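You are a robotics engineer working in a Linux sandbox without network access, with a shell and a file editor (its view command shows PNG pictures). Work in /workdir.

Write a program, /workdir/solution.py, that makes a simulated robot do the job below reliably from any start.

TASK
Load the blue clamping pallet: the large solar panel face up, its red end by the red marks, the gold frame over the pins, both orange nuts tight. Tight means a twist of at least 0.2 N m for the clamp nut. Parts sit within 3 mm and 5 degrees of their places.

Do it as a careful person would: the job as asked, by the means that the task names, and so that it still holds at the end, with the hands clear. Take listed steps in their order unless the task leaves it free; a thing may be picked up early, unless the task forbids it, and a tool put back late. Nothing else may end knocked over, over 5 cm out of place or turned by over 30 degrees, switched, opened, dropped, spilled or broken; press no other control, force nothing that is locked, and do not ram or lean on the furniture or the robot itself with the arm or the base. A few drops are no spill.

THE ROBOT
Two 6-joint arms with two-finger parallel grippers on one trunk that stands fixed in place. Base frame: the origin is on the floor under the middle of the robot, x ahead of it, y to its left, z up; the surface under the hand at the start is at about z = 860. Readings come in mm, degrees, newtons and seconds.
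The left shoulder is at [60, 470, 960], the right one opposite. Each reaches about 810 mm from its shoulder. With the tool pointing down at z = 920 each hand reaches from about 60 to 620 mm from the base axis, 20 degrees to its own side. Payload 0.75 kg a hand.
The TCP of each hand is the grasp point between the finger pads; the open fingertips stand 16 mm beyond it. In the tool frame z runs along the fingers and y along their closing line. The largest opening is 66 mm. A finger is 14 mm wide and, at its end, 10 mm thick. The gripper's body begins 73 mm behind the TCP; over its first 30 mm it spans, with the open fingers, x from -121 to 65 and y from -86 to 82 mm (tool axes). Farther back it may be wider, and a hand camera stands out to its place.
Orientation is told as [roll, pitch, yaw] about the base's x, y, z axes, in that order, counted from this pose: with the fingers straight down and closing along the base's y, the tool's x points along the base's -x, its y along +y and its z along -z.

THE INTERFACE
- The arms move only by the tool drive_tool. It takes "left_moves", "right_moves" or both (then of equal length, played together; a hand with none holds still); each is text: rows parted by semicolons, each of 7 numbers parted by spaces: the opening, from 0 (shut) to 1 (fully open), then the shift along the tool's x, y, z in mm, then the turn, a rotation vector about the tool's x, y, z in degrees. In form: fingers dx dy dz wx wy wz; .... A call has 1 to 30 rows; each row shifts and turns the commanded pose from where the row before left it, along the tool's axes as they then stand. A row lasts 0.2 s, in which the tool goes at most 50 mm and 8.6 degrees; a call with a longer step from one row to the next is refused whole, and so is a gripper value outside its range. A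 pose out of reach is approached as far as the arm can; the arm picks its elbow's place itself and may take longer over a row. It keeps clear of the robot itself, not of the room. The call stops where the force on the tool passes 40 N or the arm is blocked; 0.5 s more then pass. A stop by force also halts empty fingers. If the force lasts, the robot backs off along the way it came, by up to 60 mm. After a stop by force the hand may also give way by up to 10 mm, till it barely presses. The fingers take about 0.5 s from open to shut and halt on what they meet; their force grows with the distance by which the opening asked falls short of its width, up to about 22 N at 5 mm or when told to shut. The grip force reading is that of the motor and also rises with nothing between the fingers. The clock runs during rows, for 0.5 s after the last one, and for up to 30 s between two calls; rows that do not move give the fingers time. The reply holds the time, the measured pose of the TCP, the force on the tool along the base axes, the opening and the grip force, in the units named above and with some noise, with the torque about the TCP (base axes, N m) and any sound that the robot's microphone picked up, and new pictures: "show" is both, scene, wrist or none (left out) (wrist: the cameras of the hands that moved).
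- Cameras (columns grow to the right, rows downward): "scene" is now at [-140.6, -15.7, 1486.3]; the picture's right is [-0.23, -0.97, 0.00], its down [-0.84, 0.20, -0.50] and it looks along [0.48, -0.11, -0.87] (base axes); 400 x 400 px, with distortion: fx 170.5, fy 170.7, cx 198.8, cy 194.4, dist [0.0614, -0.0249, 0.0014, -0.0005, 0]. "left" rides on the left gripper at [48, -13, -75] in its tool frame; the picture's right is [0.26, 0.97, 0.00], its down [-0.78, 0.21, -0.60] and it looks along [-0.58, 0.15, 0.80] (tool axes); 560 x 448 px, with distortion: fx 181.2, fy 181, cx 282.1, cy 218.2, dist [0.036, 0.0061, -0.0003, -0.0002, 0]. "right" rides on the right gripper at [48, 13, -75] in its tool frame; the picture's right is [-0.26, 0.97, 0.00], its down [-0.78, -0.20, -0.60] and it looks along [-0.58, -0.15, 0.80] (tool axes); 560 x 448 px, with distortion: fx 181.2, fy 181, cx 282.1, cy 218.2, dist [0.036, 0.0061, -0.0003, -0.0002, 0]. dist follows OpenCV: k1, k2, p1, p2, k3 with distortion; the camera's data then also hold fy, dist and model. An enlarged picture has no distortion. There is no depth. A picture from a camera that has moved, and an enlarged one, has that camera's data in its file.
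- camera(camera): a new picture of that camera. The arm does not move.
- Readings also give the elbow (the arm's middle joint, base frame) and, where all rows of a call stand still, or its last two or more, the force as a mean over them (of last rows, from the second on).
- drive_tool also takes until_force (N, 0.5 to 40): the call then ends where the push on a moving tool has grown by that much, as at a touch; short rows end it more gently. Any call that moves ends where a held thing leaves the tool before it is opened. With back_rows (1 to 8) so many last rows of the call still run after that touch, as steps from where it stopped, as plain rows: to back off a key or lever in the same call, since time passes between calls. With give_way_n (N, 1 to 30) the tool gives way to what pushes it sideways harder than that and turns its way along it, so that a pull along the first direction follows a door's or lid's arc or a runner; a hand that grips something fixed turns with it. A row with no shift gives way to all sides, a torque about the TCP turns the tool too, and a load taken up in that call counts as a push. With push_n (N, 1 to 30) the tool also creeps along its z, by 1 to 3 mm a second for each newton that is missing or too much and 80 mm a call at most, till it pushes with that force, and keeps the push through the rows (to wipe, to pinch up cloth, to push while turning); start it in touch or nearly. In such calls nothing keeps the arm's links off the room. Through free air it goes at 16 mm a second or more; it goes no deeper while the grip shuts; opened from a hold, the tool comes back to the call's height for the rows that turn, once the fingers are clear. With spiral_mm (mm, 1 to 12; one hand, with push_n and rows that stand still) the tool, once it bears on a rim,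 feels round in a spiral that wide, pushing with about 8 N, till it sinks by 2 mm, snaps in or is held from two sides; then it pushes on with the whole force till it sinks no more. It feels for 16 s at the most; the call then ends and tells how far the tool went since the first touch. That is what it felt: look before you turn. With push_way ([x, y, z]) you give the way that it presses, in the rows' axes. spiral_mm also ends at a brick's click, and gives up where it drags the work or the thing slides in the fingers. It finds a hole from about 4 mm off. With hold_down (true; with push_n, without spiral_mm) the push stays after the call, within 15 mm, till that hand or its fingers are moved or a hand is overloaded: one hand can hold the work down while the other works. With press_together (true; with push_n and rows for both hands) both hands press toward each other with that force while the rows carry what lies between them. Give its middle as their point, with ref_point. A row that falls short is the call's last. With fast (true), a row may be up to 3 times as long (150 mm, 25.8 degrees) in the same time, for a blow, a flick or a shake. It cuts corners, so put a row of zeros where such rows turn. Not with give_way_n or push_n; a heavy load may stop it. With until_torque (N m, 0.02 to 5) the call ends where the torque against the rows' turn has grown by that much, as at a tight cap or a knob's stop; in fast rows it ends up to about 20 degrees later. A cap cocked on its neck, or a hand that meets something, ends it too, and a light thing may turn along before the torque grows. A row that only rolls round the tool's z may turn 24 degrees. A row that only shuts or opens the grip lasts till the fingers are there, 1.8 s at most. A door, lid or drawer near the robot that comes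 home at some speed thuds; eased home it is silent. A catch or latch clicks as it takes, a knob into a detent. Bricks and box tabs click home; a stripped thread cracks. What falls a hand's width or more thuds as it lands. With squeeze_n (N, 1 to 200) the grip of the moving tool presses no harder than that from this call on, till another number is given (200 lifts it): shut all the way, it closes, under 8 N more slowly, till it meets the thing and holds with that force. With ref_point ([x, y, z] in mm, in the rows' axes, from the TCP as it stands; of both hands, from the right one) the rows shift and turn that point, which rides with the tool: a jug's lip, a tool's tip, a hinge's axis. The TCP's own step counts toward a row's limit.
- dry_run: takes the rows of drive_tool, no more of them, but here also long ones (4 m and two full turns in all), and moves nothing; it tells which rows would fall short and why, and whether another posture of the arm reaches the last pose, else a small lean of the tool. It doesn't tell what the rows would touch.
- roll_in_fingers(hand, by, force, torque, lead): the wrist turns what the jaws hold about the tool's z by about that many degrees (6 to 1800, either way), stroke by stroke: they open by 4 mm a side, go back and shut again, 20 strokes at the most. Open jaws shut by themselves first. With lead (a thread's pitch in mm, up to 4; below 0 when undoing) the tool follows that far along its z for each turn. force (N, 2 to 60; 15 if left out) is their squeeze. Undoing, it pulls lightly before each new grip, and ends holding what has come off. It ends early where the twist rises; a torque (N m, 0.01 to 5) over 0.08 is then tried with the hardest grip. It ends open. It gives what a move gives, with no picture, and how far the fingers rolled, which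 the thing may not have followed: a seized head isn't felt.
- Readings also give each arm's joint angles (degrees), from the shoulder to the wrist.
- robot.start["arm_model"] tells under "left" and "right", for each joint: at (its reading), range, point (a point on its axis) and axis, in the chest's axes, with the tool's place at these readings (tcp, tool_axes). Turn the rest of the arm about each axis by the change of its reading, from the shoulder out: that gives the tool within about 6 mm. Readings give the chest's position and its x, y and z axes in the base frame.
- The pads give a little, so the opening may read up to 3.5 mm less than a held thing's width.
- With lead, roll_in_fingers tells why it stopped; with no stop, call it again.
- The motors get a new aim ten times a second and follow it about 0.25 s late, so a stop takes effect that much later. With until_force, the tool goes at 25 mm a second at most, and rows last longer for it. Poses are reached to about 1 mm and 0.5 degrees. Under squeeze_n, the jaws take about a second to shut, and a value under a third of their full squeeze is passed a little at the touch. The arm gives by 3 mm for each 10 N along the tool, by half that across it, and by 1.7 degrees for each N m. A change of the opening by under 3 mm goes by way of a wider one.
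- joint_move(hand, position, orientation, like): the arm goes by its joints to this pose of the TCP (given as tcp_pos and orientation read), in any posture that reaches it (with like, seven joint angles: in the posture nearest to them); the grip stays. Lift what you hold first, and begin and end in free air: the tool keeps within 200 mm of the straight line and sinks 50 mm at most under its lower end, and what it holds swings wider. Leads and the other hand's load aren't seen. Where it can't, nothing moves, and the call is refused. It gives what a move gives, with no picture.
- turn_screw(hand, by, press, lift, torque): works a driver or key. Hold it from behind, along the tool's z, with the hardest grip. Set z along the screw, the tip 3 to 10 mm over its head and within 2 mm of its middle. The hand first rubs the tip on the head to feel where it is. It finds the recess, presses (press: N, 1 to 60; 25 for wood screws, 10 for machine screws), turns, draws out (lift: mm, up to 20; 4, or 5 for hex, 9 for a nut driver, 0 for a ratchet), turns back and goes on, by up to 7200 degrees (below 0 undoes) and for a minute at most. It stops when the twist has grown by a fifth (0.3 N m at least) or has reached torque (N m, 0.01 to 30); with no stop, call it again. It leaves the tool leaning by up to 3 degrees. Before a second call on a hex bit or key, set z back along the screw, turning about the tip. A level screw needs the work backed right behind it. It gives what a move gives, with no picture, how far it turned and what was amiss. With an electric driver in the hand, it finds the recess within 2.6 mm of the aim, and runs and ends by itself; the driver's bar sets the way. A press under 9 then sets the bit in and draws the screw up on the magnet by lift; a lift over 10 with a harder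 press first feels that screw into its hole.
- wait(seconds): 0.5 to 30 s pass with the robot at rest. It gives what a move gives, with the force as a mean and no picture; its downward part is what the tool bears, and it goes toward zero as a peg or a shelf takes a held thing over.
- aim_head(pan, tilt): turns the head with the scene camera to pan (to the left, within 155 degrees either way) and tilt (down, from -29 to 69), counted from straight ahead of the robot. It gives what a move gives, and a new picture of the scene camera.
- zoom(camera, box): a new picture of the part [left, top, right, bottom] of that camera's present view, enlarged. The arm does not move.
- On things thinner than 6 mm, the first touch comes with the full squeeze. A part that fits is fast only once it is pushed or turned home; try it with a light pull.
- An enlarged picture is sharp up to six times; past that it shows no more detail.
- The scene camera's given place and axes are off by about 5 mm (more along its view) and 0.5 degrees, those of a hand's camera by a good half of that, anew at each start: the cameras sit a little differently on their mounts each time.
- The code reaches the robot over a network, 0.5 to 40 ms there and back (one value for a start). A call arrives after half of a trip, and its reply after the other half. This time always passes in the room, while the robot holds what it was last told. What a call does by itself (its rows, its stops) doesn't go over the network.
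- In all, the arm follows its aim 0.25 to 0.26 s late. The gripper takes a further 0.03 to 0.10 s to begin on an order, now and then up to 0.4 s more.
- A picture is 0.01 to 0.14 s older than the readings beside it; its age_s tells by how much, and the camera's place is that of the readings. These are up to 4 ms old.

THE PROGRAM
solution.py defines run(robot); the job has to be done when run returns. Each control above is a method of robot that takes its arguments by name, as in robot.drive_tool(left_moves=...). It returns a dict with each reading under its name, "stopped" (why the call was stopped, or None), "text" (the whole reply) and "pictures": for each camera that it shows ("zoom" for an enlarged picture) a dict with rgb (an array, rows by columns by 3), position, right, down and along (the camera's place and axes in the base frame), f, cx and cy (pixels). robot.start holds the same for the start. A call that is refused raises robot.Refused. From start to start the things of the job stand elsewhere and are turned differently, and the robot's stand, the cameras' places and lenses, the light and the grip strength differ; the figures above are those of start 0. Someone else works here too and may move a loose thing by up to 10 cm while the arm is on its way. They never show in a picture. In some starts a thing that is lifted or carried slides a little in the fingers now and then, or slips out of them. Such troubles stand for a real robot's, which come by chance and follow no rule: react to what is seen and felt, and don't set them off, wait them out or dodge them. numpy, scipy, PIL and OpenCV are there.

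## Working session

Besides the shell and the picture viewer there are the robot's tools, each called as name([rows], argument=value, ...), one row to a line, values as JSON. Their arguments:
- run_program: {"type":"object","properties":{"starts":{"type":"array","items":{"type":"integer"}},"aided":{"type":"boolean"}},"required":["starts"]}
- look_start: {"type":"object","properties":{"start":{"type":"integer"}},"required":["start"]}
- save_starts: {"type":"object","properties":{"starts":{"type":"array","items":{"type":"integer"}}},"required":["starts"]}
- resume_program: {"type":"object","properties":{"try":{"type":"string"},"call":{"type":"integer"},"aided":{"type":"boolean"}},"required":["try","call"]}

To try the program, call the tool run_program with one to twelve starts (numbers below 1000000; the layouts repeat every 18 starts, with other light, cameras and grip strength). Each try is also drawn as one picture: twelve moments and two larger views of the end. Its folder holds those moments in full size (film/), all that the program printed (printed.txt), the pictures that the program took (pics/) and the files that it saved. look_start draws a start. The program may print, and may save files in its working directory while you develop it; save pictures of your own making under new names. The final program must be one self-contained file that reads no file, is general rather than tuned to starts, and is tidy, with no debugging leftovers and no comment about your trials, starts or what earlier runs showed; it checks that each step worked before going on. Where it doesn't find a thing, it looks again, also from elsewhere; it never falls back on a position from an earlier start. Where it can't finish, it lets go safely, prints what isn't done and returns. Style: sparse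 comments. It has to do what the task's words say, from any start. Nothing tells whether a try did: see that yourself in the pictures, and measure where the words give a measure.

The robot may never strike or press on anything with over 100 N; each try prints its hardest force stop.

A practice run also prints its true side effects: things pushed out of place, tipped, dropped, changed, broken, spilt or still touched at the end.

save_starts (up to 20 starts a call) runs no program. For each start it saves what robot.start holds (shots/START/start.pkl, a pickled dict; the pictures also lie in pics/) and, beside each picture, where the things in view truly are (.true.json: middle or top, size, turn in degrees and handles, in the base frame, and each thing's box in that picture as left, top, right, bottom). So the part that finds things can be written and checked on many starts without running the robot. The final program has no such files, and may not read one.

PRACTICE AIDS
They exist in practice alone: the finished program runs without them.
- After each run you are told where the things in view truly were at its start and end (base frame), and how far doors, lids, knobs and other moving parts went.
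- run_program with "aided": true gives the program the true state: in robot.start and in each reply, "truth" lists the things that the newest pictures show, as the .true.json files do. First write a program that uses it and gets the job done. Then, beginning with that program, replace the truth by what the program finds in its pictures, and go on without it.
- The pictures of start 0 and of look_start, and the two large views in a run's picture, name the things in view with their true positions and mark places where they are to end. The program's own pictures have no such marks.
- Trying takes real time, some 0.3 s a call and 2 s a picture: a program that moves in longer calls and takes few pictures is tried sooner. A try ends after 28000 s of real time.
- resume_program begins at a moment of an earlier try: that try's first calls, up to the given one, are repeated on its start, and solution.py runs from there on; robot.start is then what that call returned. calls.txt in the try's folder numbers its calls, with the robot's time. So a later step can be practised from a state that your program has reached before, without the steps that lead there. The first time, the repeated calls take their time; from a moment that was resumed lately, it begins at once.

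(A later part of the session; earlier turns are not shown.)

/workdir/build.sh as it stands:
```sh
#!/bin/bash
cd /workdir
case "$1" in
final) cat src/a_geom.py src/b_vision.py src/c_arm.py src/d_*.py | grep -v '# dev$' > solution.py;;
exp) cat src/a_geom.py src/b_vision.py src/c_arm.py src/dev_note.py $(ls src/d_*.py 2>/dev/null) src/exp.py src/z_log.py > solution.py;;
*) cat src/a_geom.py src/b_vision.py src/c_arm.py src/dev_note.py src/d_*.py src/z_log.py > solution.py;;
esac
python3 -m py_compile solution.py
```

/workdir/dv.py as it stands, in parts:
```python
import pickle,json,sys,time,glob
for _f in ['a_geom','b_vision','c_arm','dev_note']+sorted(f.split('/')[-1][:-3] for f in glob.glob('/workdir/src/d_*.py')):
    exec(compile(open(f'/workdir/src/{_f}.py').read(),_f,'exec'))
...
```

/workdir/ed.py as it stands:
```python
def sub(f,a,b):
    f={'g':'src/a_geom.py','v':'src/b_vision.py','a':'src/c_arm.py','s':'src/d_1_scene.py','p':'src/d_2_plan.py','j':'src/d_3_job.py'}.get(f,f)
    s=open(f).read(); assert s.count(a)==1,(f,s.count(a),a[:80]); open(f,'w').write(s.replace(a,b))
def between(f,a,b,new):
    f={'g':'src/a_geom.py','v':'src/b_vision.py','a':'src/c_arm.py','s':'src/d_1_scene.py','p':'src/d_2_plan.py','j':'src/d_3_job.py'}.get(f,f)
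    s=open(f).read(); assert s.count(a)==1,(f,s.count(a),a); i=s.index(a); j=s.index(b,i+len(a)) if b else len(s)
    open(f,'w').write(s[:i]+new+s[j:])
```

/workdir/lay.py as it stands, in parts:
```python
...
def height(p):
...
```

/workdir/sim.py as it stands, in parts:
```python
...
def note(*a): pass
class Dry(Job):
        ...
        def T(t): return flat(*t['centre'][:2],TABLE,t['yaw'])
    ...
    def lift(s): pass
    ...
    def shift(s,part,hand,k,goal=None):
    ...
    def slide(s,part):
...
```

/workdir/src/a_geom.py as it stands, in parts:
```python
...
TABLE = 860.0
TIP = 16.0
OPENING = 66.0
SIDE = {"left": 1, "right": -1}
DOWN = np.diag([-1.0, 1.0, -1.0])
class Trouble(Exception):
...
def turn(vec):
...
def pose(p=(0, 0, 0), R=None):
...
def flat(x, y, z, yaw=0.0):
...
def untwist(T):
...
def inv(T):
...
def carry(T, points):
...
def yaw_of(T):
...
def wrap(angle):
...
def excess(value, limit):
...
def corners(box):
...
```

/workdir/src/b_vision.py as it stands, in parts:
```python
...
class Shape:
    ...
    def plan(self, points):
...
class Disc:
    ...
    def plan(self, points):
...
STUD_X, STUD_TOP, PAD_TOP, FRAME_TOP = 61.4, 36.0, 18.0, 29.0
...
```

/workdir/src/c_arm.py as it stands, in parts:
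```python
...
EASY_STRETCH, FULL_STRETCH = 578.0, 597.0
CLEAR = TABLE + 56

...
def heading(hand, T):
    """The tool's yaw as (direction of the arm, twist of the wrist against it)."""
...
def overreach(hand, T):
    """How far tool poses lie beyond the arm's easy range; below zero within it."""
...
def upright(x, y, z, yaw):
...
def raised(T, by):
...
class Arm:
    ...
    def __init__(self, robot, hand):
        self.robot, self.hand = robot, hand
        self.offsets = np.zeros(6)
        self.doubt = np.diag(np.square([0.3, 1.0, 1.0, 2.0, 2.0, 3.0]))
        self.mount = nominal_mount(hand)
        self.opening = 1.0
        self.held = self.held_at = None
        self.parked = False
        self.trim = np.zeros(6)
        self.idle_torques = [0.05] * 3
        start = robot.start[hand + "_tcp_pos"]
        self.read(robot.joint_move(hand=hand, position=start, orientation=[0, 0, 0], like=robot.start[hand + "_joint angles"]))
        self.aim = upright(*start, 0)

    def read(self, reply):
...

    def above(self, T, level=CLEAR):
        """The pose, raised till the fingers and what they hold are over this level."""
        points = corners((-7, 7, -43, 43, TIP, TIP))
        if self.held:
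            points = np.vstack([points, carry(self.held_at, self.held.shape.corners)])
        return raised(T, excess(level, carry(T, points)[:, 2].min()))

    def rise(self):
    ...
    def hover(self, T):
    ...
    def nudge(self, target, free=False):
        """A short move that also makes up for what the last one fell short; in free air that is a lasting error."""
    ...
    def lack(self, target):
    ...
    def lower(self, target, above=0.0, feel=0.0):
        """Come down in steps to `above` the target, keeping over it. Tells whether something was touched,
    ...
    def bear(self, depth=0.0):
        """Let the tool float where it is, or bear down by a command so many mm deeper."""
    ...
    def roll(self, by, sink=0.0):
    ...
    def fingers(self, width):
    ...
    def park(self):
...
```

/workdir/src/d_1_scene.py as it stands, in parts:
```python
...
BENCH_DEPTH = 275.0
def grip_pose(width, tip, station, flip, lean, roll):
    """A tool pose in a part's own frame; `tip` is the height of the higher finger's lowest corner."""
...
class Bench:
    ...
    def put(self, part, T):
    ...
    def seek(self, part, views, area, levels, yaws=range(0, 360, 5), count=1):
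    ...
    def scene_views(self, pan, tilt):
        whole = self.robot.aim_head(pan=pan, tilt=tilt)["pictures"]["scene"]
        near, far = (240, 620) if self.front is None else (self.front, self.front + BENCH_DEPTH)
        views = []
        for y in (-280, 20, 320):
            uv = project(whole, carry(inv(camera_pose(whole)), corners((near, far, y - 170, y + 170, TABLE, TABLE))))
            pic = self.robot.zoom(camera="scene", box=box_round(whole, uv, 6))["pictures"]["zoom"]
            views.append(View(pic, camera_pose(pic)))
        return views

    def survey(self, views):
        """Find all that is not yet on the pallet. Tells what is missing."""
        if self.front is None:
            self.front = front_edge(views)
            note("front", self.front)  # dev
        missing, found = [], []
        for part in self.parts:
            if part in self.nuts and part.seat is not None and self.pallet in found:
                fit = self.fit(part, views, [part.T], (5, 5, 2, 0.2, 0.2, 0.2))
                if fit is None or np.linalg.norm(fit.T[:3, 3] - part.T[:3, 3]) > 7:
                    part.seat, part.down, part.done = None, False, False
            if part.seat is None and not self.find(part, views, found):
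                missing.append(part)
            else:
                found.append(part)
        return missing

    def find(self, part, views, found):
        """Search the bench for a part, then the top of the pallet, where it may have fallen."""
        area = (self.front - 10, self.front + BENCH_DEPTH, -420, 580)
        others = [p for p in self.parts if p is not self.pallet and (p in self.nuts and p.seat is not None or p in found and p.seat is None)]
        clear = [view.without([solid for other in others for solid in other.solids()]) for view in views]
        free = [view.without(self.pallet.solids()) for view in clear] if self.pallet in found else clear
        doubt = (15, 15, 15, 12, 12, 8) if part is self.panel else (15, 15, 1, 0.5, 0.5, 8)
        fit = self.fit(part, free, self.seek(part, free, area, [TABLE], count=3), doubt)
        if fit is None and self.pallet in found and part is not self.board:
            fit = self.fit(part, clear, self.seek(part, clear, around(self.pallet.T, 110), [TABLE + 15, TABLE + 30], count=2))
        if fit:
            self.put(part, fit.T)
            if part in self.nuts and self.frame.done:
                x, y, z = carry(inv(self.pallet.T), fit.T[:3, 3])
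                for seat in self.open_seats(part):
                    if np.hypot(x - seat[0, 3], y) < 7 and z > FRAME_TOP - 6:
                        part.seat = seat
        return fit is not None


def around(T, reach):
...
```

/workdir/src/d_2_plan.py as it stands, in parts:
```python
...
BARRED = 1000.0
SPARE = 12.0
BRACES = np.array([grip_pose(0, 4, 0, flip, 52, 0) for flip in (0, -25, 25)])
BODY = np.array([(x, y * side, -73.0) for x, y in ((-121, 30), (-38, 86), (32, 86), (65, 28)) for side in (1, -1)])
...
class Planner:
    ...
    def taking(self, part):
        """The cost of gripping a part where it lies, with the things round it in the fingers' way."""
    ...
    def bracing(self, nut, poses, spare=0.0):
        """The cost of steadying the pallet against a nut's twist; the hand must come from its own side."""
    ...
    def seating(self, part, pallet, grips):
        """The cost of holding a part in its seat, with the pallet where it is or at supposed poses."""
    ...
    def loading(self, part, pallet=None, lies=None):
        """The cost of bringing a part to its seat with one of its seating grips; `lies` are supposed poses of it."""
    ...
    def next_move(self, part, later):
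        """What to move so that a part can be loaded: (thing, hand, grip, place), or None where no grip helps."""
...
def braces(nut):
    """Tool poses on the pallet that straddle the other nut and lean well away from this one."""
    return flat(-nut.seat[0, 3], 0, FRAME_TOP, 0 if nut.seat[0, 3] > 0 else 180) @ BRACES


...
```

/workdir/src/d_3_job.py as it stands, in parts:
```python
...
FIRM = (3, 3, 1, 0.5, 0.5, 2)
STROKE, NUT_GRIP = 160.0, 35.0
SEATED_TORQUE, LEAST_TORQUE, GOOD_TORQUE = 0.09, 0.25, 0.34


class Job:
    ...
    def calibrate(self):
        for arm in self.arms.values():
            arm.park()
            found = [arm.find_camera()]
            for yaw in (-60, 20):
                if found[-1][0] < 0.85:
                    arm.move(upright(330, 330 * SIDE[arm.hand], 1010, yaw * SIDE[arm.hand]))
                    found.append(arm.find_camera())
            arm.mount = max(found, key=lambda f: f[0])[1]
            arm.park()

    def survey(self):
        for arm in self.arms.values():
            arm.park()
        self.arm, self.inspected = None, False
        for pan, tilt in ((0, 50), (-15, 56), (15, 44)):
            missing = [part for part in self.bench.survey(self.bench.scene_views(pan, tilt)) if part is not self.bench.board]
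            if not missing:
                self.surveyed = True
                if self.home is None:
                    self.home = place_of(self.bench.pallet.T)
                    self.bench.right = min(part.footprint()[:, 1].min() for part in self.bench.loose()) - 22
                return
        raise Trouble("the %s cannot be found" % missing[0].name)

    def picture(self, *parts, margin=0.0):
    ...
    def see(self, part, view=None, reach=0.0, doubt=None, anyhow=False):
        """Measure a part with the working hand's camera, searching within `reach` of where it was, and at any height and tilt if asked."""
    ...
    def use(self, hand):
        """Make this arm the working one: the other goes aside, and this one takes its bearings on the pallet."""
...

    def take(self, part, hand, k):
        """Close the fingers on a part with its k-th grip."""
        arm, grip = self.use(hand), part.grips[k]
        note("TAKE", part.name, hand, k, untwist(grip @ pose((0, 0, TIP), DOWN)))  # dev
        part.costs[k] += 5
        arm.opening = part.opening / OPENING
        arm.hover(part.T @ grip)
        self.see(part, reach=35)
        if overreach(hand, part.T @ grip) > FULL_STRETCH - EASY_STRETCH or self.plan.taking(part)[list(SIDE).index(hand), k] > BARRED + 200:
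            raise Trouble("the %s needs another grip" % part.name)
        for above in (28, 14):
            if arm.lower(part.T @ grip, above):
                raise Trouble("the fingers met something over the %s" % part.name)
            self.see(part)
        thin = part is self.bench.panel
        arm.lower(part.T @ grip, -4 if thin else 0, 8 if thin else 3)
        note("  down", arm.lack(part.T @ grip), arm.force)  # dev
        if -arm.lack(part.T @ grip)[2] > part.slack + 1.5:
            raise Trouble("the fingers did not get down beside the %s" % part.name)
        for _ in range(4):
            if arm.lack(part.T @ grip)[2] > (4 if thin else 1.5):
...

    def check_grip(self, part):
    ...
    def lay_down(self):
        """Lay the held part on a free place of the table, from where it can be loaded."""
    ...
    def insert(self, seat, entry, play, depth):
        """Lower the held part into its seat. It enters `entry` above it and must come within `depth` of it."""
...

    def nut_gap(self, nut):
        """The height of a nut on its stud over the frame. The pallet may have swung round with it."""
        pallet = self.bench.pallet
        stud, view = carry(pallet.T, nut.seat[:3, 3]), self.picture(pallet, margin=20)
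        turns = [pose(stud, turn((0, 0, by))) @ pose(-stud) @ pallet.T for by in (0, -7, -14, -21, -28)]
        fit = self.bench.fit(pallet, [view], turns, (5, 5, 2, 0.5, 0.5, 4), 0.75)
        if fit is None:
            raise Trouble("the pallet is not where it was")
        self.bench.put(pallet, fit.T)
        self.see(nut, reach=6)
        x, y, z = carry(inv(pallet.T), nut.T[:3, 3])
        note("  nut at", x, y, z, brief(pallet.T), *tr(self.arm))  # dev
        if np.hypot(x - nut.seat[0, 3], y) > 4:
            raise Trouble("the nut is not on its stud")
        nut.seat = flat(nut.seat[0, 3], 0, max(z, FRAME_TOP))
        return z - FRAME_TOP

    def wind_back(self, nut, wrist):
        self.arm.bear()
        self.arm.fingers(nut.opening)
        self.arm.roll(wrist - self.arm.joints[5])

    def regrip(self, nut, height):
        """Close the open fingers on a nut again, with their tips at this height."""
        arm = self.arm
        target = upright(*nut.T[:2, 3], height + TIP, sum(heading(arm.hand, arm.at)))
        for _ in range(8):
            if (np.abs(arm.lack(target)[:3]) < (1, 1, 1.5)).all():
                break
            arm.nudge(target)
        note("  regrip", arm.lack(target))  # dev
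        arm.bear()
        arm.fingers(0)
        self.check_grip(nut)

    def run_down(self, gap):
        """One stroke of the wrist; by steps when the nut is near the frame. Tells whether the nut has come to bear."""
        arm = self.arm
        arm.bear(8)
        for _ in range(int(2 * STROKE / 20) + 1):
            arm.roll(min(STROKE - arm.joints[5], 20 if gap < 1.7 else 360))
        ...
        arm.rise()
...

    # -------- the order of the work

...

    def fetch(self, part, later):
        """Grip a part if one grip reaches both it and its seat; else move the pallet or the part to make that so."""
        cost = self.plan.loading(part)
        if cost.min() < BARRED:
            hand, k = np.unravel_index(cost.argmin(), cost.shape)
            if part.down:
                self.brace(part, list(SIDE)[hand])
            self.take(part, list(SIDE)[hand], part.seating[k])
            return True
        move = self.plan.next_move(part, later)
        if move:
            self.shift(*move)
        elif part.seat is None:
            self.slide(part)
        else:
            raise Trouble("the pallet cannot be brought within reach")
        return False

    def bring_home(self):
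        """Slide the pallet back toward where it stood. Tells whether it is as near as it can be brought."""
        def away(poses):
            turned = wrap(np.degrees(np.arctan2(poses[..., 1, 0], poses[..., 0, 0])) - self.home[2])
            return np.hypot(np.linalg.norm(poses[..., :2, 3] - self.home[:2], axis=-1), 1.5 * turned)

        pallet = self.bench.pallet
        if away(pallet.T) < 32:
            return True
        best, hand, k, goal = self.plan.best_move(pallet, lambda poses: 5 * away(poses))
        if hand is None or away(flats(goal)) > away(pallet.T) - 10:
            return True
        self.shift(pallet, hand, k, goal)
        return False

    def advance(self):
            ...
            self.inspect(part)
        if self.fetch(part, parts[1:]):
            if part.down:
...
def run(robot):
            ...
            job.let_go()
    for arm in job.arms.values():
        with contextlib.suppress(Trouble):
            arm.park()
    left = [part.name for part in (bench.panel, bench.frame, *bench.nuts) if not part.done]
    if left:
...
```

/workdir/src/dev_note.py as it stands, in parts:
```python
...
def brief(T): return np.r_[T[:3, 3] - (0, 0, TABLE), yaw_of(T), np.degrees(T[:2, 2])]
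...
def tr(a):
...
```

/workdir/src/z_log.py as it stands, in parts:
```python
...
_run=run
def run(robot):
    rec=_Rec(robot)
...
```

```bash
cd /workdir
cat > /tmp/e.py <<'E'
import sys; sys.path.insert(0,'/workdir')
from ed import *
sub('j','''STROKE, NUT_GRIP = 160.0, 35.0
SEATED_TORQUE, LEAST_TORQUE, GOOD_TORQUE = 0.09, 0.25, 0.34
''','''STROKE, NUT_GRIP = 160.0, 6.0
LEAST_TORQUE, GOOD_TORQUE, AMPLE_TORQUE = 0.25, 0.3, 0.37
''')
between('j','    def take(self, part, hand, k):','        thin = part is self.bench.panel','''    def approach(self, part, hand, k):
        """Bring the open fingers close over a part, set for its k-th grip."""
        arm, grip = self.use(hand), part.grips[k]
        note("TAKE", part.name, hand, k, untwist(grip @ pose((0, 0, TIP), DOWN)))  # dev
        arm.opening = part.opening / OPENING
        arm.hover(part.T @ grip)
        self.see(part, reach=35)
        if overreach(hand, part.T @ grip) > FULL_STRETCH - EASY_STRETCH or self.plan.taking(part)[list(SIDE).index(hand), k] > BARRED + 200:
            raise Trouble("the %s needs another grip" % part.name)
        for above in (28, 14):
            if arm.lower(part.T @ grip, above):
                raise Trouble("the fingers met something over the %s" % part.name)
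            self.see(part)

    def take(self, part, hand, k):
        """Close the fingers on a part. A grip that fails costs more from then on."""
        part.costs[k] += 5
        self.approach(part, hand, k)
        arm, grip = self.arm, part.grips[k]
''')
between('j','    def nut_gap(self, nut):','    # -------- the order of the work','''    def nut_gap(self, nut):
        """The height of a nut on its stud over the frame. The pallet may have swung round with it."""
        pallet = self.bench.pallet
        stud, view = carry(pallet.T, nut.seat[:3, 3]), self.picture(pallet, margin=20)
        turns = [pose(stud, turn((0, 0, by))) @ pose(-stud) @ pallet.T for by in (0, -7, -14, -21, -28)]
        fit = self.bench.fit(pallet, [view], turns, (5, 5, 2, 0.5, 0.5, 4), 0.75)
        if fit is None:
            raise Trouble("the pallet is not where it was")
        self.bench.put(pallet, fit.T)
        self.see(nut, reach=6)
        x, y, z = carry(inv(pallet.T), nut.T[:3, 3])
        note("  nut at", x, y, z, brief(pallet.T), *tr(self.arm))  # dev
        if np.hypot(x - nut.seat[0, 3], y) > 4:
            raise Trouble("the nut is not on its stud")
        nut.seat = flat(nut.seat[0, 3], 0, max(z, FRAME_TOP))
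        return z - FRAME_TOP

    def wind_back(self, nut, wrist):
        """Open the fingers and turn them back, well over the frame."""
        arm = self.arm
        arm.bear()
        arm.fingers(nut.opening)
        arm.move(arm.above(arm.at, self.bench.pallet.T[2, 3] + FRAME_TOP + 10))
        arm.roll(wrist - arm.joints[5])

    def regrip(self, nut, height):
        """Close the open fingers on a nut again, with their tips at this height."""
        arm = self.arm
        target = upright(*nut.T[:2, 3], height + TIP, sum(heading(arm.hand, arm.at)))
        for _ in range(8):
            if (np.abs(arm.lack(target)[:3]) < (1, 1, 1.5)).all():
                break
            arm.nudge(target)
        note("  regrip", arm.lack(target))  # dev
        arm.bear()
        arm.fingers(0)
        self.check_grip(nut)

    def screw(self, nut):
        """Run the gripped nut down its stud, stopping short of the frame: the loose pallet would turn with it."""
        arm, gap = self.arm, nut.seat[2, 3] - FRAME_TOP
        arm.held = None
        for stroke in range(14):
            if gap > 2:
                arm.bear(8 if gap > 4.5 else 5)
                arm.roll(STROKE - arm.joints[5])
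            self.wind_back(nut, -STROKE)
            gap = self.nut_gap(nut)
            if gap < 2:
                nut.down = True
                arm.rise()
                return
            self.regrip(nut, self.bench.pallet.T[2, 3] + FRAME_TOP + NUT_GRIP + 0.5 * gap)
            if stroke >= 3 and gap > 5.5:
                arm.held, arm.held_at, nut.seat = nut, inv(arm.at) @ nut.T, None
                raise Trouble("the nut does not take the thread")
        raise Trouble("the nut does not run down")

    def brace(self, nut, hand):
        """Hold the pallet by the other nut with the other hand, and hand over to this one. Tells the holding arm."""
        pallet, other = self.bench.pallet, next(name for name in SIDE if name != hand)
        self.use(hand)
        stands = pallet.T
        arm = self.use(other)
        grip = braces(nut)[self.plan.bracing(nut, pallet.T)[list(SIDE).index(other)].argmin()]
        arm.opening = 1.0
        arm.hover(raised(pallet.T @ grip, 45))
        self.see(pallet, reach=20, doubt=pallet.doubt)
        arm.lower(pallet.T @ grip, 22)
        self.see(pallet, doubt=pallet.doubt)
        arm.lower(pallet.T @ grip, 0, 3)
        for _ in range(5):
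            if np.abs(arm.lack(pallet.T @ grip)[:3]).max() > 2:
                arm.nudge(pallet.T @ grip)
        arm.bear(3)
        arm.fingers(0)
        note("  BRACE", other, arm.width, arm.lack(pallet.T @ grip), arm.force)  # dev
        self.check_grip(nut)
        self.arm = self.arms[hand]
        self.bench.put(pallet, stands)
        return arm

    def twist(self, holder, last, gently):
        """Turn the gripped nut by steps till the wrist is at `last`, the torque is ample, or the fingers ride up on
        the nut's corners. Tells the highest torque and whether they did."""
        arm, torques, narrowest = self.arm, [0.0], self.arm.width
        arm.bear(4)
        while arm.joints[5] < last - 5 and len(torques) < 50 and np.mean(torques[-3:]) < AMPLE_TORQUE and arm.width < narrowest + 0.25:
            arm.roll(min(last - arm.joints[5], 6 if gently or max(torques) > 0.15 else 20))
            torques.append(arm.torque - np.median(arm.idle_torques))
            narrowest = min(narrowest, arm.width)
            note("   twist", "%.0f T %.2f w %.1f h %.1f" % (arm.joints[5], torques[-1], arm.width, arm.reply[holder.hand + "_width"]), *tr(arm))  # dev
            if arm.reply[holder.hand + "_width"] < 20:
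                raise Trouble("the pallet is not held")
        return max(torques), arm.joints[5] < last - 5

    def tighten(self, nut, hand, k):
        """Twist a nut tight while the other hand holds the pallet, keeping the gripper's long side away from that hand."""
        holder = self.brace(nut, hand)
        self.approach(nut, hand, k)
        arm, torque, stalls = self.arm, 0.0, 0
        toward = yaw_of(self.bench.pallet.T) + (180 if nut.seat[0, 3] > 0 else 0)
        facing = wrap(arm.joints[5] + sum(heading(hand, arm.at)) - toward)
        first, last = np.clip((facing - 300, facing - 60) if facing > 0 else (facing + 60, facing + 300), -STROKE, STROKE)
        for _ in range(18):
            self.wind_back(nut, first - 10)
            for _ in range(2):
                arm.roll(5)
                arm.idle_torques.append(arm.torque)
            self.see(nut, reach=6)
            self.regrip(nut, nut.T[2, 3] + NUT_GRIP)
            torque, stalled = self.twist(holder, last, torque > 0.15 or stalls)
            stalls += stalled
            note("TIGHT", torque, stalled, np.median(arm.idle_torques))  # dev
            if stalled and torque > (GOOD_TORQUE if stalls < 3 else LEAST_TORQUE):
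                nut.done = True
                self.hands_off()
                return
        raise Trouble("the nut does not come tight")

''')
sub('j','''                self.brace(part, list(SIDE)[hand])
            self.take(part, list(SIDE)[hand], part.seating[k])
            return True
''','''                self.tighten(part, list(SIDE)[hand], part.seating[k])
                return False
            self.take(part, list(SIDE)[hand], part.seating[k])
            return True
''')
between('j','    def fetch(self, part, later):','    def bring_home(self):','''    def load(self, part, hand, k):
        """The part's next step, with this hand and grip."""
        if part.down:
            self.tighten(part, hand, k)
            return
        self.take(part, hand, k)
        if part.seat is not None:
            self.screw(part)
        else:
            self.lift()
            {"panel": self.place_panel, "frame": self.place_frame, "nut": self.place_nut}[part.name](part)

    def prepare(self, part, later):
        """Move the pallet or the part, so that one grip reaches both the part and its seat."""
        move = self.plan.next_move(part, later)
        if move:
            self.shift(*move)
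        elif part.seat is None:
            self.slide(part)
        else:
            raise Trouble("the pallet cannot be brought within reach")

''')
between('j','        if self.fetch(part, parts[1:]):','def run(robot):','''        cost = self.plan.loading(part)
        if cost.min() < BARRED:
            hand, k = np.unravel_index(cost.argmin(), cost.shape)
            self.load(part, list(SIDE)[hand], part.seating[k])
        else:
            self.prepare(part, parts[1:])
        return True

    def hands_off(self):
        """Open the fingers and take the hands aside, the working one first."""
        for arm in sorted(self.arms.values(), key=lambda arm: arm is not self.arm):
            arm.held = None
            if not arm.parked:
                for step in (arm.bear, lambda: arm.fingers(max(arm.width + 9, 38)), arm.rise, arm.park):
                    with contextlib.suppress(Trouble):
                        step()
        self.arm = None

    def let_go(self):
        """After a trouble: lay down what the hand carries, and take the hands away."""
        arm = self.arm
        self.surveyed = False
        with contextlib.suppress(Trouble):
            if arm and arm.held and arm.held.seat is None and (arm.at @ arm.held_at)[2, 3] > TABLE + 5:
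                self.check_grip(arm.held)
                self.lay_down()
        self.hands_off()


''')
sub('j','''    for arm in job.arms.values():
        with contextlib.suppress(Trouble):
            arm.park()
''','''    job.hands_off()
''')
sub('p','BRACES = np.array([grip_pose(0, 4, 0, flip, 52, 0) for flip in (0, -25, 25)])','BRACES = np.array([flat(0, 0, 0, flip) @ grip_pose(0, 4, 4, 0, 52, 0) for flip in (0, -25, 25)])')
sub('p','Tool poses on the pallet that straddle the other nut','Tool poses on the pallet that grip the other nut')
sub('s','if part in self.nuts and part.seat is not None and self.pallet in found:','if part in self.nuts and part.seat is not None and not part.down and self.pallet in found:')
sub('s','part.seat, part.down, part.done = None, False, False','part.seat = None')
sub('s','''        if fit is None and self.pallet in found and part is not self.board:
''','''        if fit is None and part.T is not None:
            fit = self.fit(part, free, self.seek(part, free, around(part.T, 115), [TABLE], count=2), doubt)
        if fit is None and self.pallet in found and part is not self.board:
''')
sub('s','"""Search the bench for a part, then the top of the pallet, where it may have fallen."""','"""Search the front of the bench for a part, then all round its last place, then the top of the pallet."""')
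sub('s','(self.front, self.front + BENCH_DEPTH)\n','(self.front, self.front + BENCH_DEPTH + 80)\n')
sub('a','''    def above(self, T, level=CLEAR):
        """The pose, raised till the fingers and what they hold are over this level."""
        points = corners((-7, 7, -43, 43, TIP, TIP))
        if self.held:
            points = np.vstack([points, carry(self.held_at, self.held.shape.corners)])
        return raised(T, excess(level, carry(T, points)[:, 2].min()))
''','''    def above(self, T, level=None):
        """The pose, raised till the fingers and what they hold are over this level, or clear of all that stands there."""
        points = corners((-7, 7, -43, 43, TIP, TIP))
        if self.held:
            points = np.vstack([points, carry(self.held_at, self.held.shape.corners)])
        points = carry(T, points)
        level = level or (CLEAR_OF_CONTROLS if points[:, 0].max() > self.controls else CLEAR)
        return raised(T, excess(level, points[:, 2].min()))
''')
sub('a','CLEAR = TABLE + 56','CLEAR, CLEAR_OF_CONTROLS = TABLE + 56, TABLE + 98')
sub('a','        self.parked = False\n        self.trim','        self.parked = False\n        self.controls = np.inf\n        self.trim')
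sub('j','''                    self.bench.right = min''','''                    for arm in self.arms.values():
                        arm.controls = self.bench.front + BENCH_DEPTH + 25
                    self.bench.right = min''')
E
python3 /tmp/e.py && ./build.sh && python3 -c "
exec(open('dv.py').read())
print(untwist(BRACES[0]@pose((0,0,TIP))), BRACES[0][:3,2], BRACES[1][:3,2])
"; cat sim.py | head -50
```

```text
[  4.     0.     9.52   0.   128.     0.  ] [ 0.79  0.   -0.62] [ 0.71 -0.33 -0.62]
# kinematic dry run of the planner on the true layouts
exec(open('lay.py').read().split("if __name__")[0])
import os
FR={0:233,1:333,2:283,3:233,4:384,5:233,6:233,7:233,8:333,9:333,10:283,11:283,12:233,13:233,14:233,15:233,16:233,17:283}
def note(*a): pass
class Dry(Job):
    def __init__(s,k,rng=None):
        L=layout(k);b=s.bench=Bench(None);s.plan=Planner(b);s.log=[];b.front=FR[k];s.rng=rng
        def T(t): return flat(*t['centre'][:2],TABLE,t['yaw'])
        b.pallet.T=T(L['clamping pallet'][0]);b.frame.T=T(L['clamp frame'][0])
        for n,t in zip(b.nuts,L['clamp nut']): n.T=T(t)
        if 'ribbed parts board' in L:
            B,P,d=panel_in_board(L);b.board.T=B;b.panel.T=B@P
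        else: b.panel.T=T(L['large solar panel'][0])
        b.right=min(p.footprint()[:,1].min() for p in b.loose())-22
        if rng is not None:
            off=np.r_[rng.uniform(-12,12,2),0];b.front+=off[0]
            for p in b.parts:
                if p.T is not None: p.T=shifted(p.T,off)
            p=[b.pallet,b.frame,b.panel,*b.nuts][rng.integers(5)]
            for _ in range(50):
                a=rng.uniform(0,6.3);g=place_of(p.T)+np.r_[rng.uniform(30,100)*np.array([np.cos(a),np.sin(a)]),rng.uniform(-30,30)]
                if s.plan.gap(p,g)>8: p.T=flats(g);s.log.append('[moved %s %s]'%(p.name,g.round()));break
        s.home=place_of(b.pallet.T)
    def g(s,part,k):
        G=part.grips[k];return '%+d/%d/%d'%(round((G@pose((0,0,TIP)))[0,3]),round(np.degrees(np.arcsin(-G[2,0]))),round(np.degrees(np.arcsin(G[2,1]))))
    def take(s,part,hand,k): s.log.append('%s:%s %s'%(part.name.upper(),hand[0],s.g(part,k)))
    def lift(s): pass
    def brace(s,n,h): s.log.append('B%d'%s.plan.bracing(n,s.bench.pallet.T)[1-list(SIDE).index(h)].argmin())
    def shift(s,part,hand,k,goal=None):
        if goal is None or not part.dragged: goal=s.plan.best_place(part,hand,part.grips[k])
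        s.log.append('%s:%s %s ->%d,%d,%+d'%(part.name,hand[0],s.g(part,k),goal[0],goal[1],goal[2]-yaw_of(part.T)))
        s.bench.put(part,flats(goal+(s.rng.uniform(-4,4,3) if s.rng is not None else 0)))
    def slide(s,part):
        h,l,w=s.plan.best_slide(part);s.log.append('slide %s %s %d %s'%(part.name,h[0],l,w.round()));part.T=flats(place_of(part.T)+w)
    def go(s):
        try:
            for _ in range(20):
                todo=s.pending()
                if todo:
                    if s.fetch(todo[0],todo[1:]):
                        p=todo[0];p.done=p.down or p.name!='nut';p.down=p.name=='nut';p.seat=s.bench.open_seats(p)[0];p.seat=flat(p.seat[0,3],0,min(29,p.seat[2,3]));s.bench.put(s.bench.pallet,s.bench.pallet.T)
                elif s.bring_home(): return True
            s.log.append('LOOP')
        except Trouble as t: s.log.append('TROUBLE %s'%t)
if __name__=='__main__':
  seeds=int(sys.argv[1])
  for k in [int(a) for a in sys.argv[2:]] or range(18):
    for seed in range(seeds) if seeds else [None]:
        t=time.time();d=Dry(k,None if seed is None else np.random.default_rng(seed*100+k));ok=d.go()
```

```bash
cd /workdir && python3 - <<'E'
from ed import *
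sub('sim.py','''                    if s.fetch(todo[0],todo[1:]):
''','''                    c=s.plan.loading(todo[0])
                    if c.min()>=BARRED: s.prepare(todo[0],todo[1:])
                    else:
                        h,k=np.unravel_index(c.argmin(),c.shape);h=list(SIDE)[h]
                        if todo[0].down: s.brace(todo[0],h)
                        s.take(todo[0],h,todo[0].seating[k])
''')
E
time python3 sim.py 0 | cut -c1-260
```

```text
0 None 2 PANEL:r +0/0/-13 | pallet:r -35/0/0 ->328,-32,-15 | FRAME:l +0/10/0 | pallet:l -35/0/0 ->348,47,+45 | NUT:l +0/0/0 | NUT:l +0/0/0 | B2 | NUT:l +0/0/0 | B2 | NUT:r +0/0/0 | pallet:r -35/10/0 ->358,-72,-30
1 None 14 PANEL:r +8/-10/13 | pallet:l -35/0/0 ->408,98,-30 | frame:r -55/36/0 ->508,88,+0 | FRAME:l +0/20/0 | NUT:l +0/0/0 | NUT:l +0/0/0 | B0 | NUT:l +0/0/0 | pallet:l -35/0/0 ->398,18,+15 | B0 | NUT:r +0/0/0 | pallet:l -35/0/0 ->428,38,+15
2 None 3 pallet:l +35/20/0 ->438,56,-15 | PANEL:r -16/20/0 | FRAME:l +0/0/0 | pallet:l +35/0/0 ->398,96,-15 | NUT:l +0/0/0 | NUT:l +0/0/0 | B0 | NUT:l +0/0/0 | pallet:l +35/0/0 ->368,16,+30 | B0 | NUT:r +0/0/0 | pallet:l +35/20/0 ->498,56,+0
3 None 2 PANEL:r +0/0/-7 | pallet:r -35/0/0 ->338,-16,-30 | FRAME:l +0/10/0 | pallet:l -35/0/0 ->358,53,+45 | NUT:l +0/0/0 | NUT:l +0/0/0 | B2 | NUT:l +0/0/0 | B2 | NUT:r +0/0/0 | pallet:r -35/10/0 ->368,-66,-15
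4 None 3 PANEL:r +16/30/0 | pallet:r +35/36/0 ->479,61,-45 | FRAME:l +0/20/0 | pallet:l +35/10/0 ->479,151,+30 | NUT:l +0/0/0 | NUT:l +0/0/0 | B0 | NUT:l +0/0/0 | pallet:l +35/0/0 ->479,81,-105 | B1 | NUT:l +0/0/0 | pallet:l +35/36/0 ->529,31,+74 | pallet:r +3
5 None 0 PANEL:r -16/10/0 | FRAME:l +0/0/0 | NUT:l +0/0/0 | NUT:l +0/0/0 | B0 | NUT:r +0/0/0 | B0 | NUT:l +0/0/0
6 None 1 PANEL:r +8/10/0 | FRAME:l +0/0/0 | pallet:l +35/0/0 ->328,78,-30 | NUT:l +0/0/0 | NUT:l +0/0/0 | B0 | NUT:l +0/0/0 | B0 | NUT:r +0/0/0 | pallet:l +35/0/0 ->338,28,+30
7 None 1 PANEL:r +0/0/0 | FRAME:l +0/10/0 | pallet:l -35/0/0 ->328,78,-30 | NUT:l +0/0/0 | NUT:l +0/0/0 | B0 | NUT:l +0/0/0 | B0 | NUT:r +0/0/0 | pallet:l -35/0/0 ->318,-21,+30
8 None 3 PANEL:r +8/-10/0 | pallet:r +35/0/0 ->388,-34,+15 | FRAME:l +0/20/0 | pallet:l -35/10/0 ->438,105,-60 | NUT:l +0/0/0 | NUT:l +0/0/0 | B2 | NUT:l +0/0/0 | pallet:l +35/0/0 ->438,75,-105 | B0 | NUT:l +0/0/0 | pallet:l +35/36/0 ->458,-34,+75 | pallet:r +
9 None 3 pallet:l -35/0/0 ->398,54,-105 | PANEL:r +8/20/0 | FRAME:l +0/0/0 | pallet:l -35/0/0 ->408,154,+0 | NUT:l +0/0/0 | NUT:l +0/0/0 | B0 | NUT:l +0/0/0 | pallet:l -35/0/0 ->448,164,+105 | B2 | NUT:l +0/0/0 | pallet:l -35/10/0 ->478,64,+0
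10 None 4 pallet:l -35/0/0 ->378,-4,+45 | PANEL:r -8/0/0 | FRAME:l +0/10/0 | pallet:l -35/0/0 ->398,95,+45 | NUT:l +0/0/0 | NUT:l +0/0/0 | B0 | NUT:l +0/0/0 | pallet:l +35/0/0 ->368,35,+45 | B0 | NUT:r +0/0/0 | pallet:l -35/0/0 ->418,15,-105 | pallet:l -35/0/0
11 None 1 PANEL:r +0/20/0 | FRAME:l +0/0/0 | pallet:l -35/0/0 ->388,105,-30 | NUT:l +0/0/0 | NUT:l +0/0/0 | B0 | NUT:l +0/0/0 | pallet:l -35/0/0 ->358,45,+30 | B0 | NUT:r +0/0/0
12 None 1 PANEL:r +0/30/0 | FRAME:l +0/0/0 | pallet:l +35/0/0 ->388,82,+30 | NUT:l +0/0/0 | NUT:l +0/0/0 | B2 | NUT:l +0/0/0 | pallet:l -35/0/0 ->378,92,-105 | B0 | NUT:l +0/0/0 | pallet:l +35/0/0 ->408,52,+75
13 None 1 PANEL:r +0/0/0 | FRAME:l +0/10/0 | pallet:l -35/0/0 ->358,58,+75 | NUT:l +0/0/0 | NUT:l +0/0/0 | B2 | NUT:l +0/0/0 | B2 | NUT:r +0/0/0 | pallet:l -35/0/0 ->368,-21,-75
14 None 2 PANEL:r +0/20/0 | FRAME:l +0/0/0 | pallet:l +35/0/0 ->358,82,-45 | NUT:l +0/0/0 | NUT:l +0/0/0 | B0 | NUT:l +0/0/0 | pallet:l +35/0/0 ->328,32,+30 | B0 | NUT:r +0/0/0 | pallet:l +35/0/0 ->388,32,+15
15 None 25 slide panel r 0 [-32.  77.   0.] | PANEL:r +0/0/0 | pallet:r -35/0/0 ->328,-3,-60 | FRAME:l +0/0/0 | pallet:l -35/0/0 ->358,56,+30 | NUT:l +0/0/0 | NUT:l +0/0/0 | B2 | NUT:l +0/0/0 | B2 | NUT:r +0/0/0 | pallet:r -35/10/0 ->398,-73,+29
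16 None 1 PANEL:l -8/20/7 | FRAME:l +0/0/0 | NUT:l +0/0/0 | NUT:l +0/0/0 | B2 | NUT:l +0/0/0 | pallet:l -35/0/0 ->378,127,-105 | B0 | NUT:l +0/0/0 | pallet:l -35/0/0 ->378,117,+105
17 None 2 pallet:l -35/10/0 ->348,4,+0 | PANEL:r +0/0/0 | FRAME:l +0/0/0 | pallet:l -35/0/0 ->378,114,-15 | NUT:l +0/0/0 | NUT:l +0/0/0 | B0 | NUT:l +0/0/0 | pallet:l -35/0/0 ->358,14,+15 | B0 | NUT:r +0/0/0 | pallet:l -35/10/0 ->428,4,+0
real	1m10.741s
user	1m8.530s
sys	0m2.165s
```

run_program(starts=[23,36,31,20], aided=true)

```text
start 23: the program ran to its end; ended at 767 s after 740 calls; force stops 0; side effects: none; picture: runs/041_start23/film.png
truly, at the start (base frame, mm): clamping pallet middle [332.0, 39.0, 878.0], turned -114.0 degrees; large solar panel middle [338.0, -197.0, 869.0], turned 114.0 degrees; clamp frame middle [425.0, 211.0, 864.0], turned 174.0 degrees; clamp nut middle [287.0, 230.0, 867.0], turned 169.0 degrees; clamp nut middle [333.0, 290.0, 867.0], turned 87.0 degrees; belt switch middle [575.0, 255.0, 924.0], turned to 50.0 degrees (shut 0.0, open 100.0); stopper switch middle [575.0, 200.0, 924.0], turned to 0.0 degrees (shut 0.0, open 90.0); ribbed parts board middle [393.0, -202.0, 867.0], turned -78.0 degrees; clamp switch middle [575.0, 145.0, 924.0], turned to 0.0 degrees (shut 0.0, open 90.0); reset button middle [575.0, 90.0, 917.0], slid to -0.0 (shut 0.0, open 4.0); emergency stop button middle [575.0, -30.0, 939.0], slid to 0.0 (shut 0.0, open 8.0); main switch middle [575.0, 35.0, 923.0], turned to 90.0 degrees (shut 0.0, open 90.0); wiping sponge middle [550.0, -122.0, 871.0]; ink pad middle [553.0, -200.0, 865.0], turned -90.0 degrees; rubber stamp middle [555.0, -262.0, 890.0], turned -2.0 degrees
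truly, at the end (base frame, mm): clamping pallet middle [329.0, 33.0, 878.0], turned -117.0 degrees; large solar panel middle [329.0, 32.0, 879.0], turned -117.0 degrees; clamp frame middle [328.0, 33.0, 885.0], turned -117.0 degrees; clamp nut middle [301.0, -22.0, 896.0], turned -159.0 degrees; clamp nut middle [356.0, 87.0, 896.0], turned -160.0 degrees; ribbed parts board middle [393.0, -202.0, 867.0], turned -78.0 degrees; belt switch middle [575.0, 255.0, 924.0], turned to 50.0 degrees (shut 0.0, open 100.0); rubber stamp middle [555.0, -262.0, 890.0], turned -2.0 degrees; stopper switch middle [575.0, 200.0, 924.0], turned to 0.0 degrees (shut 0.0, open 90.0); ink pad middle [553.0, -200.0, 865.0], turned -90.0 degrees; clamp switch middle [575.0, 145.0, 924.0], turned to 0.0 degrees (shut 0.0, open 90.0)
truly, parts that move: belt switch turns from 0 (shut) to 100 (open) degrees: 50 at the start, 50 to 50 on the way, 50 at the end; stopper switch turns from 0 (shut) to 90 (open) degrees: 0 at the start, 0 to 0 on the way, 0 at the end; clamp switch turns from 0 (shut) to 90 (open) degrees: 0 at the start, 0 to 0 on the way, 0 at the end; reset button slides from 0 (shut) to 4 (open) mm: -0 at the start, -0 to -0 on the way, -0 at the end; emergency stop button slides from 0 (shut) to 8 (open) mm: 0 at the start, 0 to 0 on the way, 0 at the end; main switch turns from 0 (shut) to 90 (open) degrees: 90 at the start, 90 to 90 on the way, 90 at the end; test button slides from 0 (shut) to 4 (open) mm: -0 at the start, -0 to -0 on the way, -0 at the end; supplies cupboard door turns from 0 (shut) to 110 (open) degrees: 0 at the start, 0 to 0 on the way, 0 at the end
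2 troubles: #22 panel is not where it was | #37 panel cannot be brought to the pallet || The pallet is loaded and both nuts are tight.

start 36: the program ran to its end; ended at 951 s after 949 calls; force stops 0; side effects: none; picture: runs/041_start36/film.png
truly, at the start (base frame, mm): clamping pallet middle [358.0, -75.0, 878.0], turned 7.0 degrees; large solar panel middle [311.0, -206.0, 875.0], turned -82.0 degrees; clamp frame middle [420.0, 52.0, 864.0], turned -8.0 degrees; clamp nut middle [450.0, 145.0, 867.0], turned 6.0 degrees; clamp nut middle [434.0, 195.0, 867.0], turned -55.0 degrees; ribbed parts board middle [337.0, -259.0, 867.0], turned -92.0 degrees; emergency stop button middle [575.0, -130.0, 939.0], slid to 0.0 (shut 0.0, open 8.0); stopper switch middle [575.0, 100.0, 924.0], turned to 0.0 degrees (shut 0.0, open 90.0); belt switch middle [575.0, 155.0, 924.0], turned to 50.0 degrees (shut 0.0, open 100.0); main switch middle [575.0, -65.0, 923.0], turned to 90.0 degrees (shut 0.0, open 90.0); clamp switch middle [575.0, 45.0, 924.0], turned to 0.0 degrees (shut 0.0, open 90.0); wiping sponge middle [550.0, -222.0, 871.0]; reset button middle [575.0, -10.0, 917.0], slid to -0.0 (shut 0.0, open 4.0); ink pad middle [553.0, -300.0, 865.0], turned -90.0 degrees; rubber stamp middle [555.0, -362.0, 890.0], turned -2.0 degrees
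truly, at the end (base frame, mm): clamping pallet middle [364.0, -61.0, 878.0], turned 12.0 degrees; large solar panel middle [364.0, -61.0, 879.0], turned 12.0 degrees; clamp frame middle [365.0, -61.0, 885.0], turned 13.0 degrees; clamp nut middle [304.0, -74.0, 896.0], turned 23.0 degrees; clamp nut middle [424.0, -48.0, 896.0], turned 12.0 degrees; ribbed parts board middle [340.0, -259.0, 867.0], turned -93.0 degrees; rubber stamp middle [555.0, -362.0, 890.0], turned -2.0 degrees; ink pad middle [553.0, -300.0, 865.0], turned -90.0 degrees; wiping sponge middle [550.0, -222.0, 871.0]; belt switch middle [575.0, 155.0, 924.0], turned to 50.0 degrees (shut 0.0, open 100.0); emergency stop button middle [575.0, -130.0, 939.0], slid to 0.0 (shut 0.0, open 8.0); pass bin middle [680.0, -315.0, 877.0], turned -90.0 degrees
truly, parts that move: emergency stop button slides from 0 (shut) to 8 (open) mm: 0 at the start, 0 to 0 on the way, 0 at the end; stopper switch turns from 0 (shut) to 90 (open) degrees: 0 at the start, 0 to 0 on the way, 0 at the end; belt switch turns from 0 (shut) to 100 (open) degrees: 50 at the start, 50 to 50 on the way, 50 at the end; main switch turns from 0 (shut) to 90 (open) degrees: 90 at the start, 90 to 90 on the way, 90 at the end; clamp switch turns from 0 (shut) to 90 (open) degrees: 0 at the start, 0 to 0 on the way, 0 at the end; reset button slides from 0 (shut) to 4 (open) mm: -0 at the start, -0 to -0 on the way, -0 at the end; supplies cupboard door turns from 0 (shut) to 110 (open) degrees: 0 at the start, 0 to 0 on the way, 0 at the end; test button slides from 0 (shut) to 4 (open) mm: -0 at the start, -0 to -0 on the way, -0 at the end
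2 troubles: #306 nut is not where it was | #793 right arm was stopped: stopped in row 1 (right hand): t || The pallet is loaded and both nuts are tight.

start 31: the program ran to its end; ended at 731 s after 731 calls; force stops 1, the hardest at 40 N; side effects: none; picture: runs/041_start31/film.png
truly, at the start (base frame, mm): clamping pallet middle [373.0, -23.0, 878.0], turned -39.0 degrees; large solar panel middle [379.0, -253.0, 875.0], turned -50.0 degrees; clamp frame middle [369.0, 163.0, 864.0], turned 166.0 degrees; clamp nut middle [354.0, 253.0, 867.0], turned -78.0 degrees; clamp nut middle [446.0, 257.0, 867.0], turned -7.0 degrees; ribbed parts board middle [394.0, -236.0, 867.0], turned -85.0 degrees; emergency stop button middle [575.0, -80.0, 939.0], slid to 0.0 (shut 0.0, open 8.0); belt switch middle [575.0, 205.0, 924.0], turned to 50.0 degrees (shut 0.0, open 100.0); stopper switch middle [575.0, 150.0, 924.0], turned to 0.0 degrees (shut 0.0, open 90.0); main switch middle [575.0, -15.0, 923.0], turned to 90.0 degrees (shut 0.0, open 90.0); clamp switch middle [575.0, 95.0, 924.0], turned to 0.0 degrees (shut 0.0, open 90.0); wiping sponge middle [550.0, -172.0, 871.0]; reset button middle [575.0, 40.0, 917.0], slid to -0.0 (shut 0.0, open 4.0); ink pad middle [553.0, -250.0, 865.0], turned -90.0 degrees; rubber stamp middle [555.0, -312.0, 890.0], turned -2.0 degrees
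truly, at the end (base frame, mm): clamping pallet middle [335.0, 35.0, 878.0], turned 82.0 degrees; large solar panel middle [336.0, 34.0, 880.0], turned 82.0 degrees; clamp frame middle [335.0, 35.0, 885.0], turned 81.0 degrees; clamp nut middle [344.0, 95.0, 895.0], turned 48.0 degrees; clamp nut middle [326.0, -26.0, 898.0], turned 82.0 degrees; clamp switch middle [575.0, 95.0, 924.0], turned to 0.0 degrees (shut 0.0, open 90.0); reset button middle [575.0, 40.0, 917.0], slid to -0.0 (shut 0.0, open 4.0); stopper switch middle [575.0, 150.0, 924.0], turned to 0.0 degrees (shut 0.0, open 90.0); main switch middle [575.0, -15.0, 923.0], turned to 90.0 degrees (shut 0.0, open 90.0); ribbed parts board middle [394.0, -236.0, 867.0], turned -85.0 degrees; belt switch middle [575.0, 205.0, 924.0], turned to 50.0 degrees (shut 0.0, open 100.0); emergency stop button middle [575.0, -80.0, 939.0], slid to 0.0 (shut 0.0, open 8.0); wiping sponge middle [550.0, -172.0, 871.0]
truly, parts that move: emergency stop button slides from 0 (shut) to 8 (open) mm: 0 at the start, 0 to 0 on the way, 0 at the end; belt switch turns from 0 (shut) to 100 (open) degrees: 50 at the start, 50 to 50 on the way, 50 at the end; stopper switch turns from 0 (shut) to 90 (open) degrees: 0 at the start, 0 to 0 on the way, 0 at the end; main switch turns from 0 (shut) to 90 (open) degrees: 90 at the start, 90 to 90 on the way, 90 at the end; clamp switch turns from 0 (shut) to 90 (open) degrees: 0 at the start, 0 to 0 on the way, 0 at the end; reset button slides from 0 (shut) to 4 (open) mm: -0 at the start, -0 to -0 on the way, -0 at the end; test button slides from 0 (shut) to 4 (open) mm: -0 at the start, -0 to -0 on the way, -0 at the end
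12 troubles: #590 nut is not where it was | #607 left arm was stopped: stopped in row 14 (left hand): th | #623 pallet cannot be found | #635 pallet cannot be found || Not done: nut. Last trouble: the pallet cannot be found.

start 20: the program ran to its end; ended at 797 s after 774 calls; force stops 0; side effects: none; picture: runs/041_start20/film.png
truly, at the start (base frame, mm): clamping pallet middle [501.0, 54.0, 878.0], turned 81.0 degrees; large solar panel middle [494.0, -188.0, 864.0], turned 20.0 degrees; clamp frame middle [350.0, 107.0, 864.0], turned 71.0 degrees; clamp nut middle [343.0, 241.0, 867.0], turned 117.0 degrees; clamp nut middle [410.0, 249.0, 867.0], turned -102.0 degrees; belt switch middle [625.0, 255.0, 924.0], turned to 50.0 degrees (shut 0.0, open 100.0); ribbed parts board middle [407.0, -216.0, 867.0], turned -83.0 degrees; stopper switch middle [625.0, 200.0, 924.0], turned to 0.0 degrees (shut 0.0, open 90.0); clamp switch middle [625.0, 145.0, 924.0], turned to 0.0 degrees (shut 0.0, open 90.0); emergency stop button middle [625.0, -30.0, 939.0], slid to 0.0 (shut 0.0, open 8.0); reset button middle [625.0, 90.0, 917.0], slid to -0.0 (shut 0.0, open 4.0); main switch middle [625.0, 35.0, 923.0], turned to 90.0 degrees (shut 0.0, open 90.0); wiping sponge middle [600.0, -122.0, 871.0]; ink pad middle [603.0, -200.0, 865.0], turned -90.0 degrees; rubber stamp middle [605.0, -262.0, 890.0], turned -2.0 degrees
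truly, at the end (base frame, mm): clamping pallet middle [510.0, 74.0, 878.0], turned 86.0 degrees; large solar panel middle [510.0, 74.0, 879.0], turned 86.0 degrees; clamp frame middle [509.0, 74.0, 885.0], turned 86.0 degrees; clamp nut middle [505.0, 13.0, 896.0], turned -157.0 degrees; clamp nut middle [514.0, 135.0, 896.0], turned -87.0 degrees; ribbed parts board middle [407.0, -216.0, 867.0], turned -83.0 degrees; rubber stamp middle [605.0, -262.0, 890.0], turned -2.0 degrees; belt switch middle [625.0, 255.0, 924.0], turned to 50.0 degrees (shut 0.0, open 100.0); stopper switch middle [625.0, 200.0, 924.0], turned to 0.0 degrees (shut 0.0, open 90.0); ink pad middle [603.0, -200.0, 865.0], turned -90.0 degrees
truly, parts that move: belt switch turns from 0 (shut) to 100 (open) degrees: 50 at the start, 50 to 50 on the way, 50 at the end; stopper switch turns from 0 (shut) to 90 (open) degrees: 0 at the start, 0 to 0 on the way, 0 at the end; clamp switch turns from 0 (shut) to 90 (open) degrees: 0 at the start, 0 to 0 on the way, 0 at the end; emergency stop button slides from 0 (shut) to 8 (open) mm: 0 at the start, 0 to 0 on the way, 0 at the end; reset button slides from 0 (shut) to 4 (open) mm: -0 at the start, -0 to -0 on the way, -0 at the end; main switch turns from 0 (shut) to 90 (open) degrees: 90 at the start, 90 to 90 on the way, 90 at the end; test button slides from 0 (shut) to 4 (open) mm: -0 at the start, -0 to -0 on the way, -0 at the end; supplies cupboard door turns from 0 (shut) to 110 (open) degrees: 0 at the start, 0 to 0 on the way, 0 at the end
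0 troubles:  || The pallet is loaded and both nuts are tight.
```

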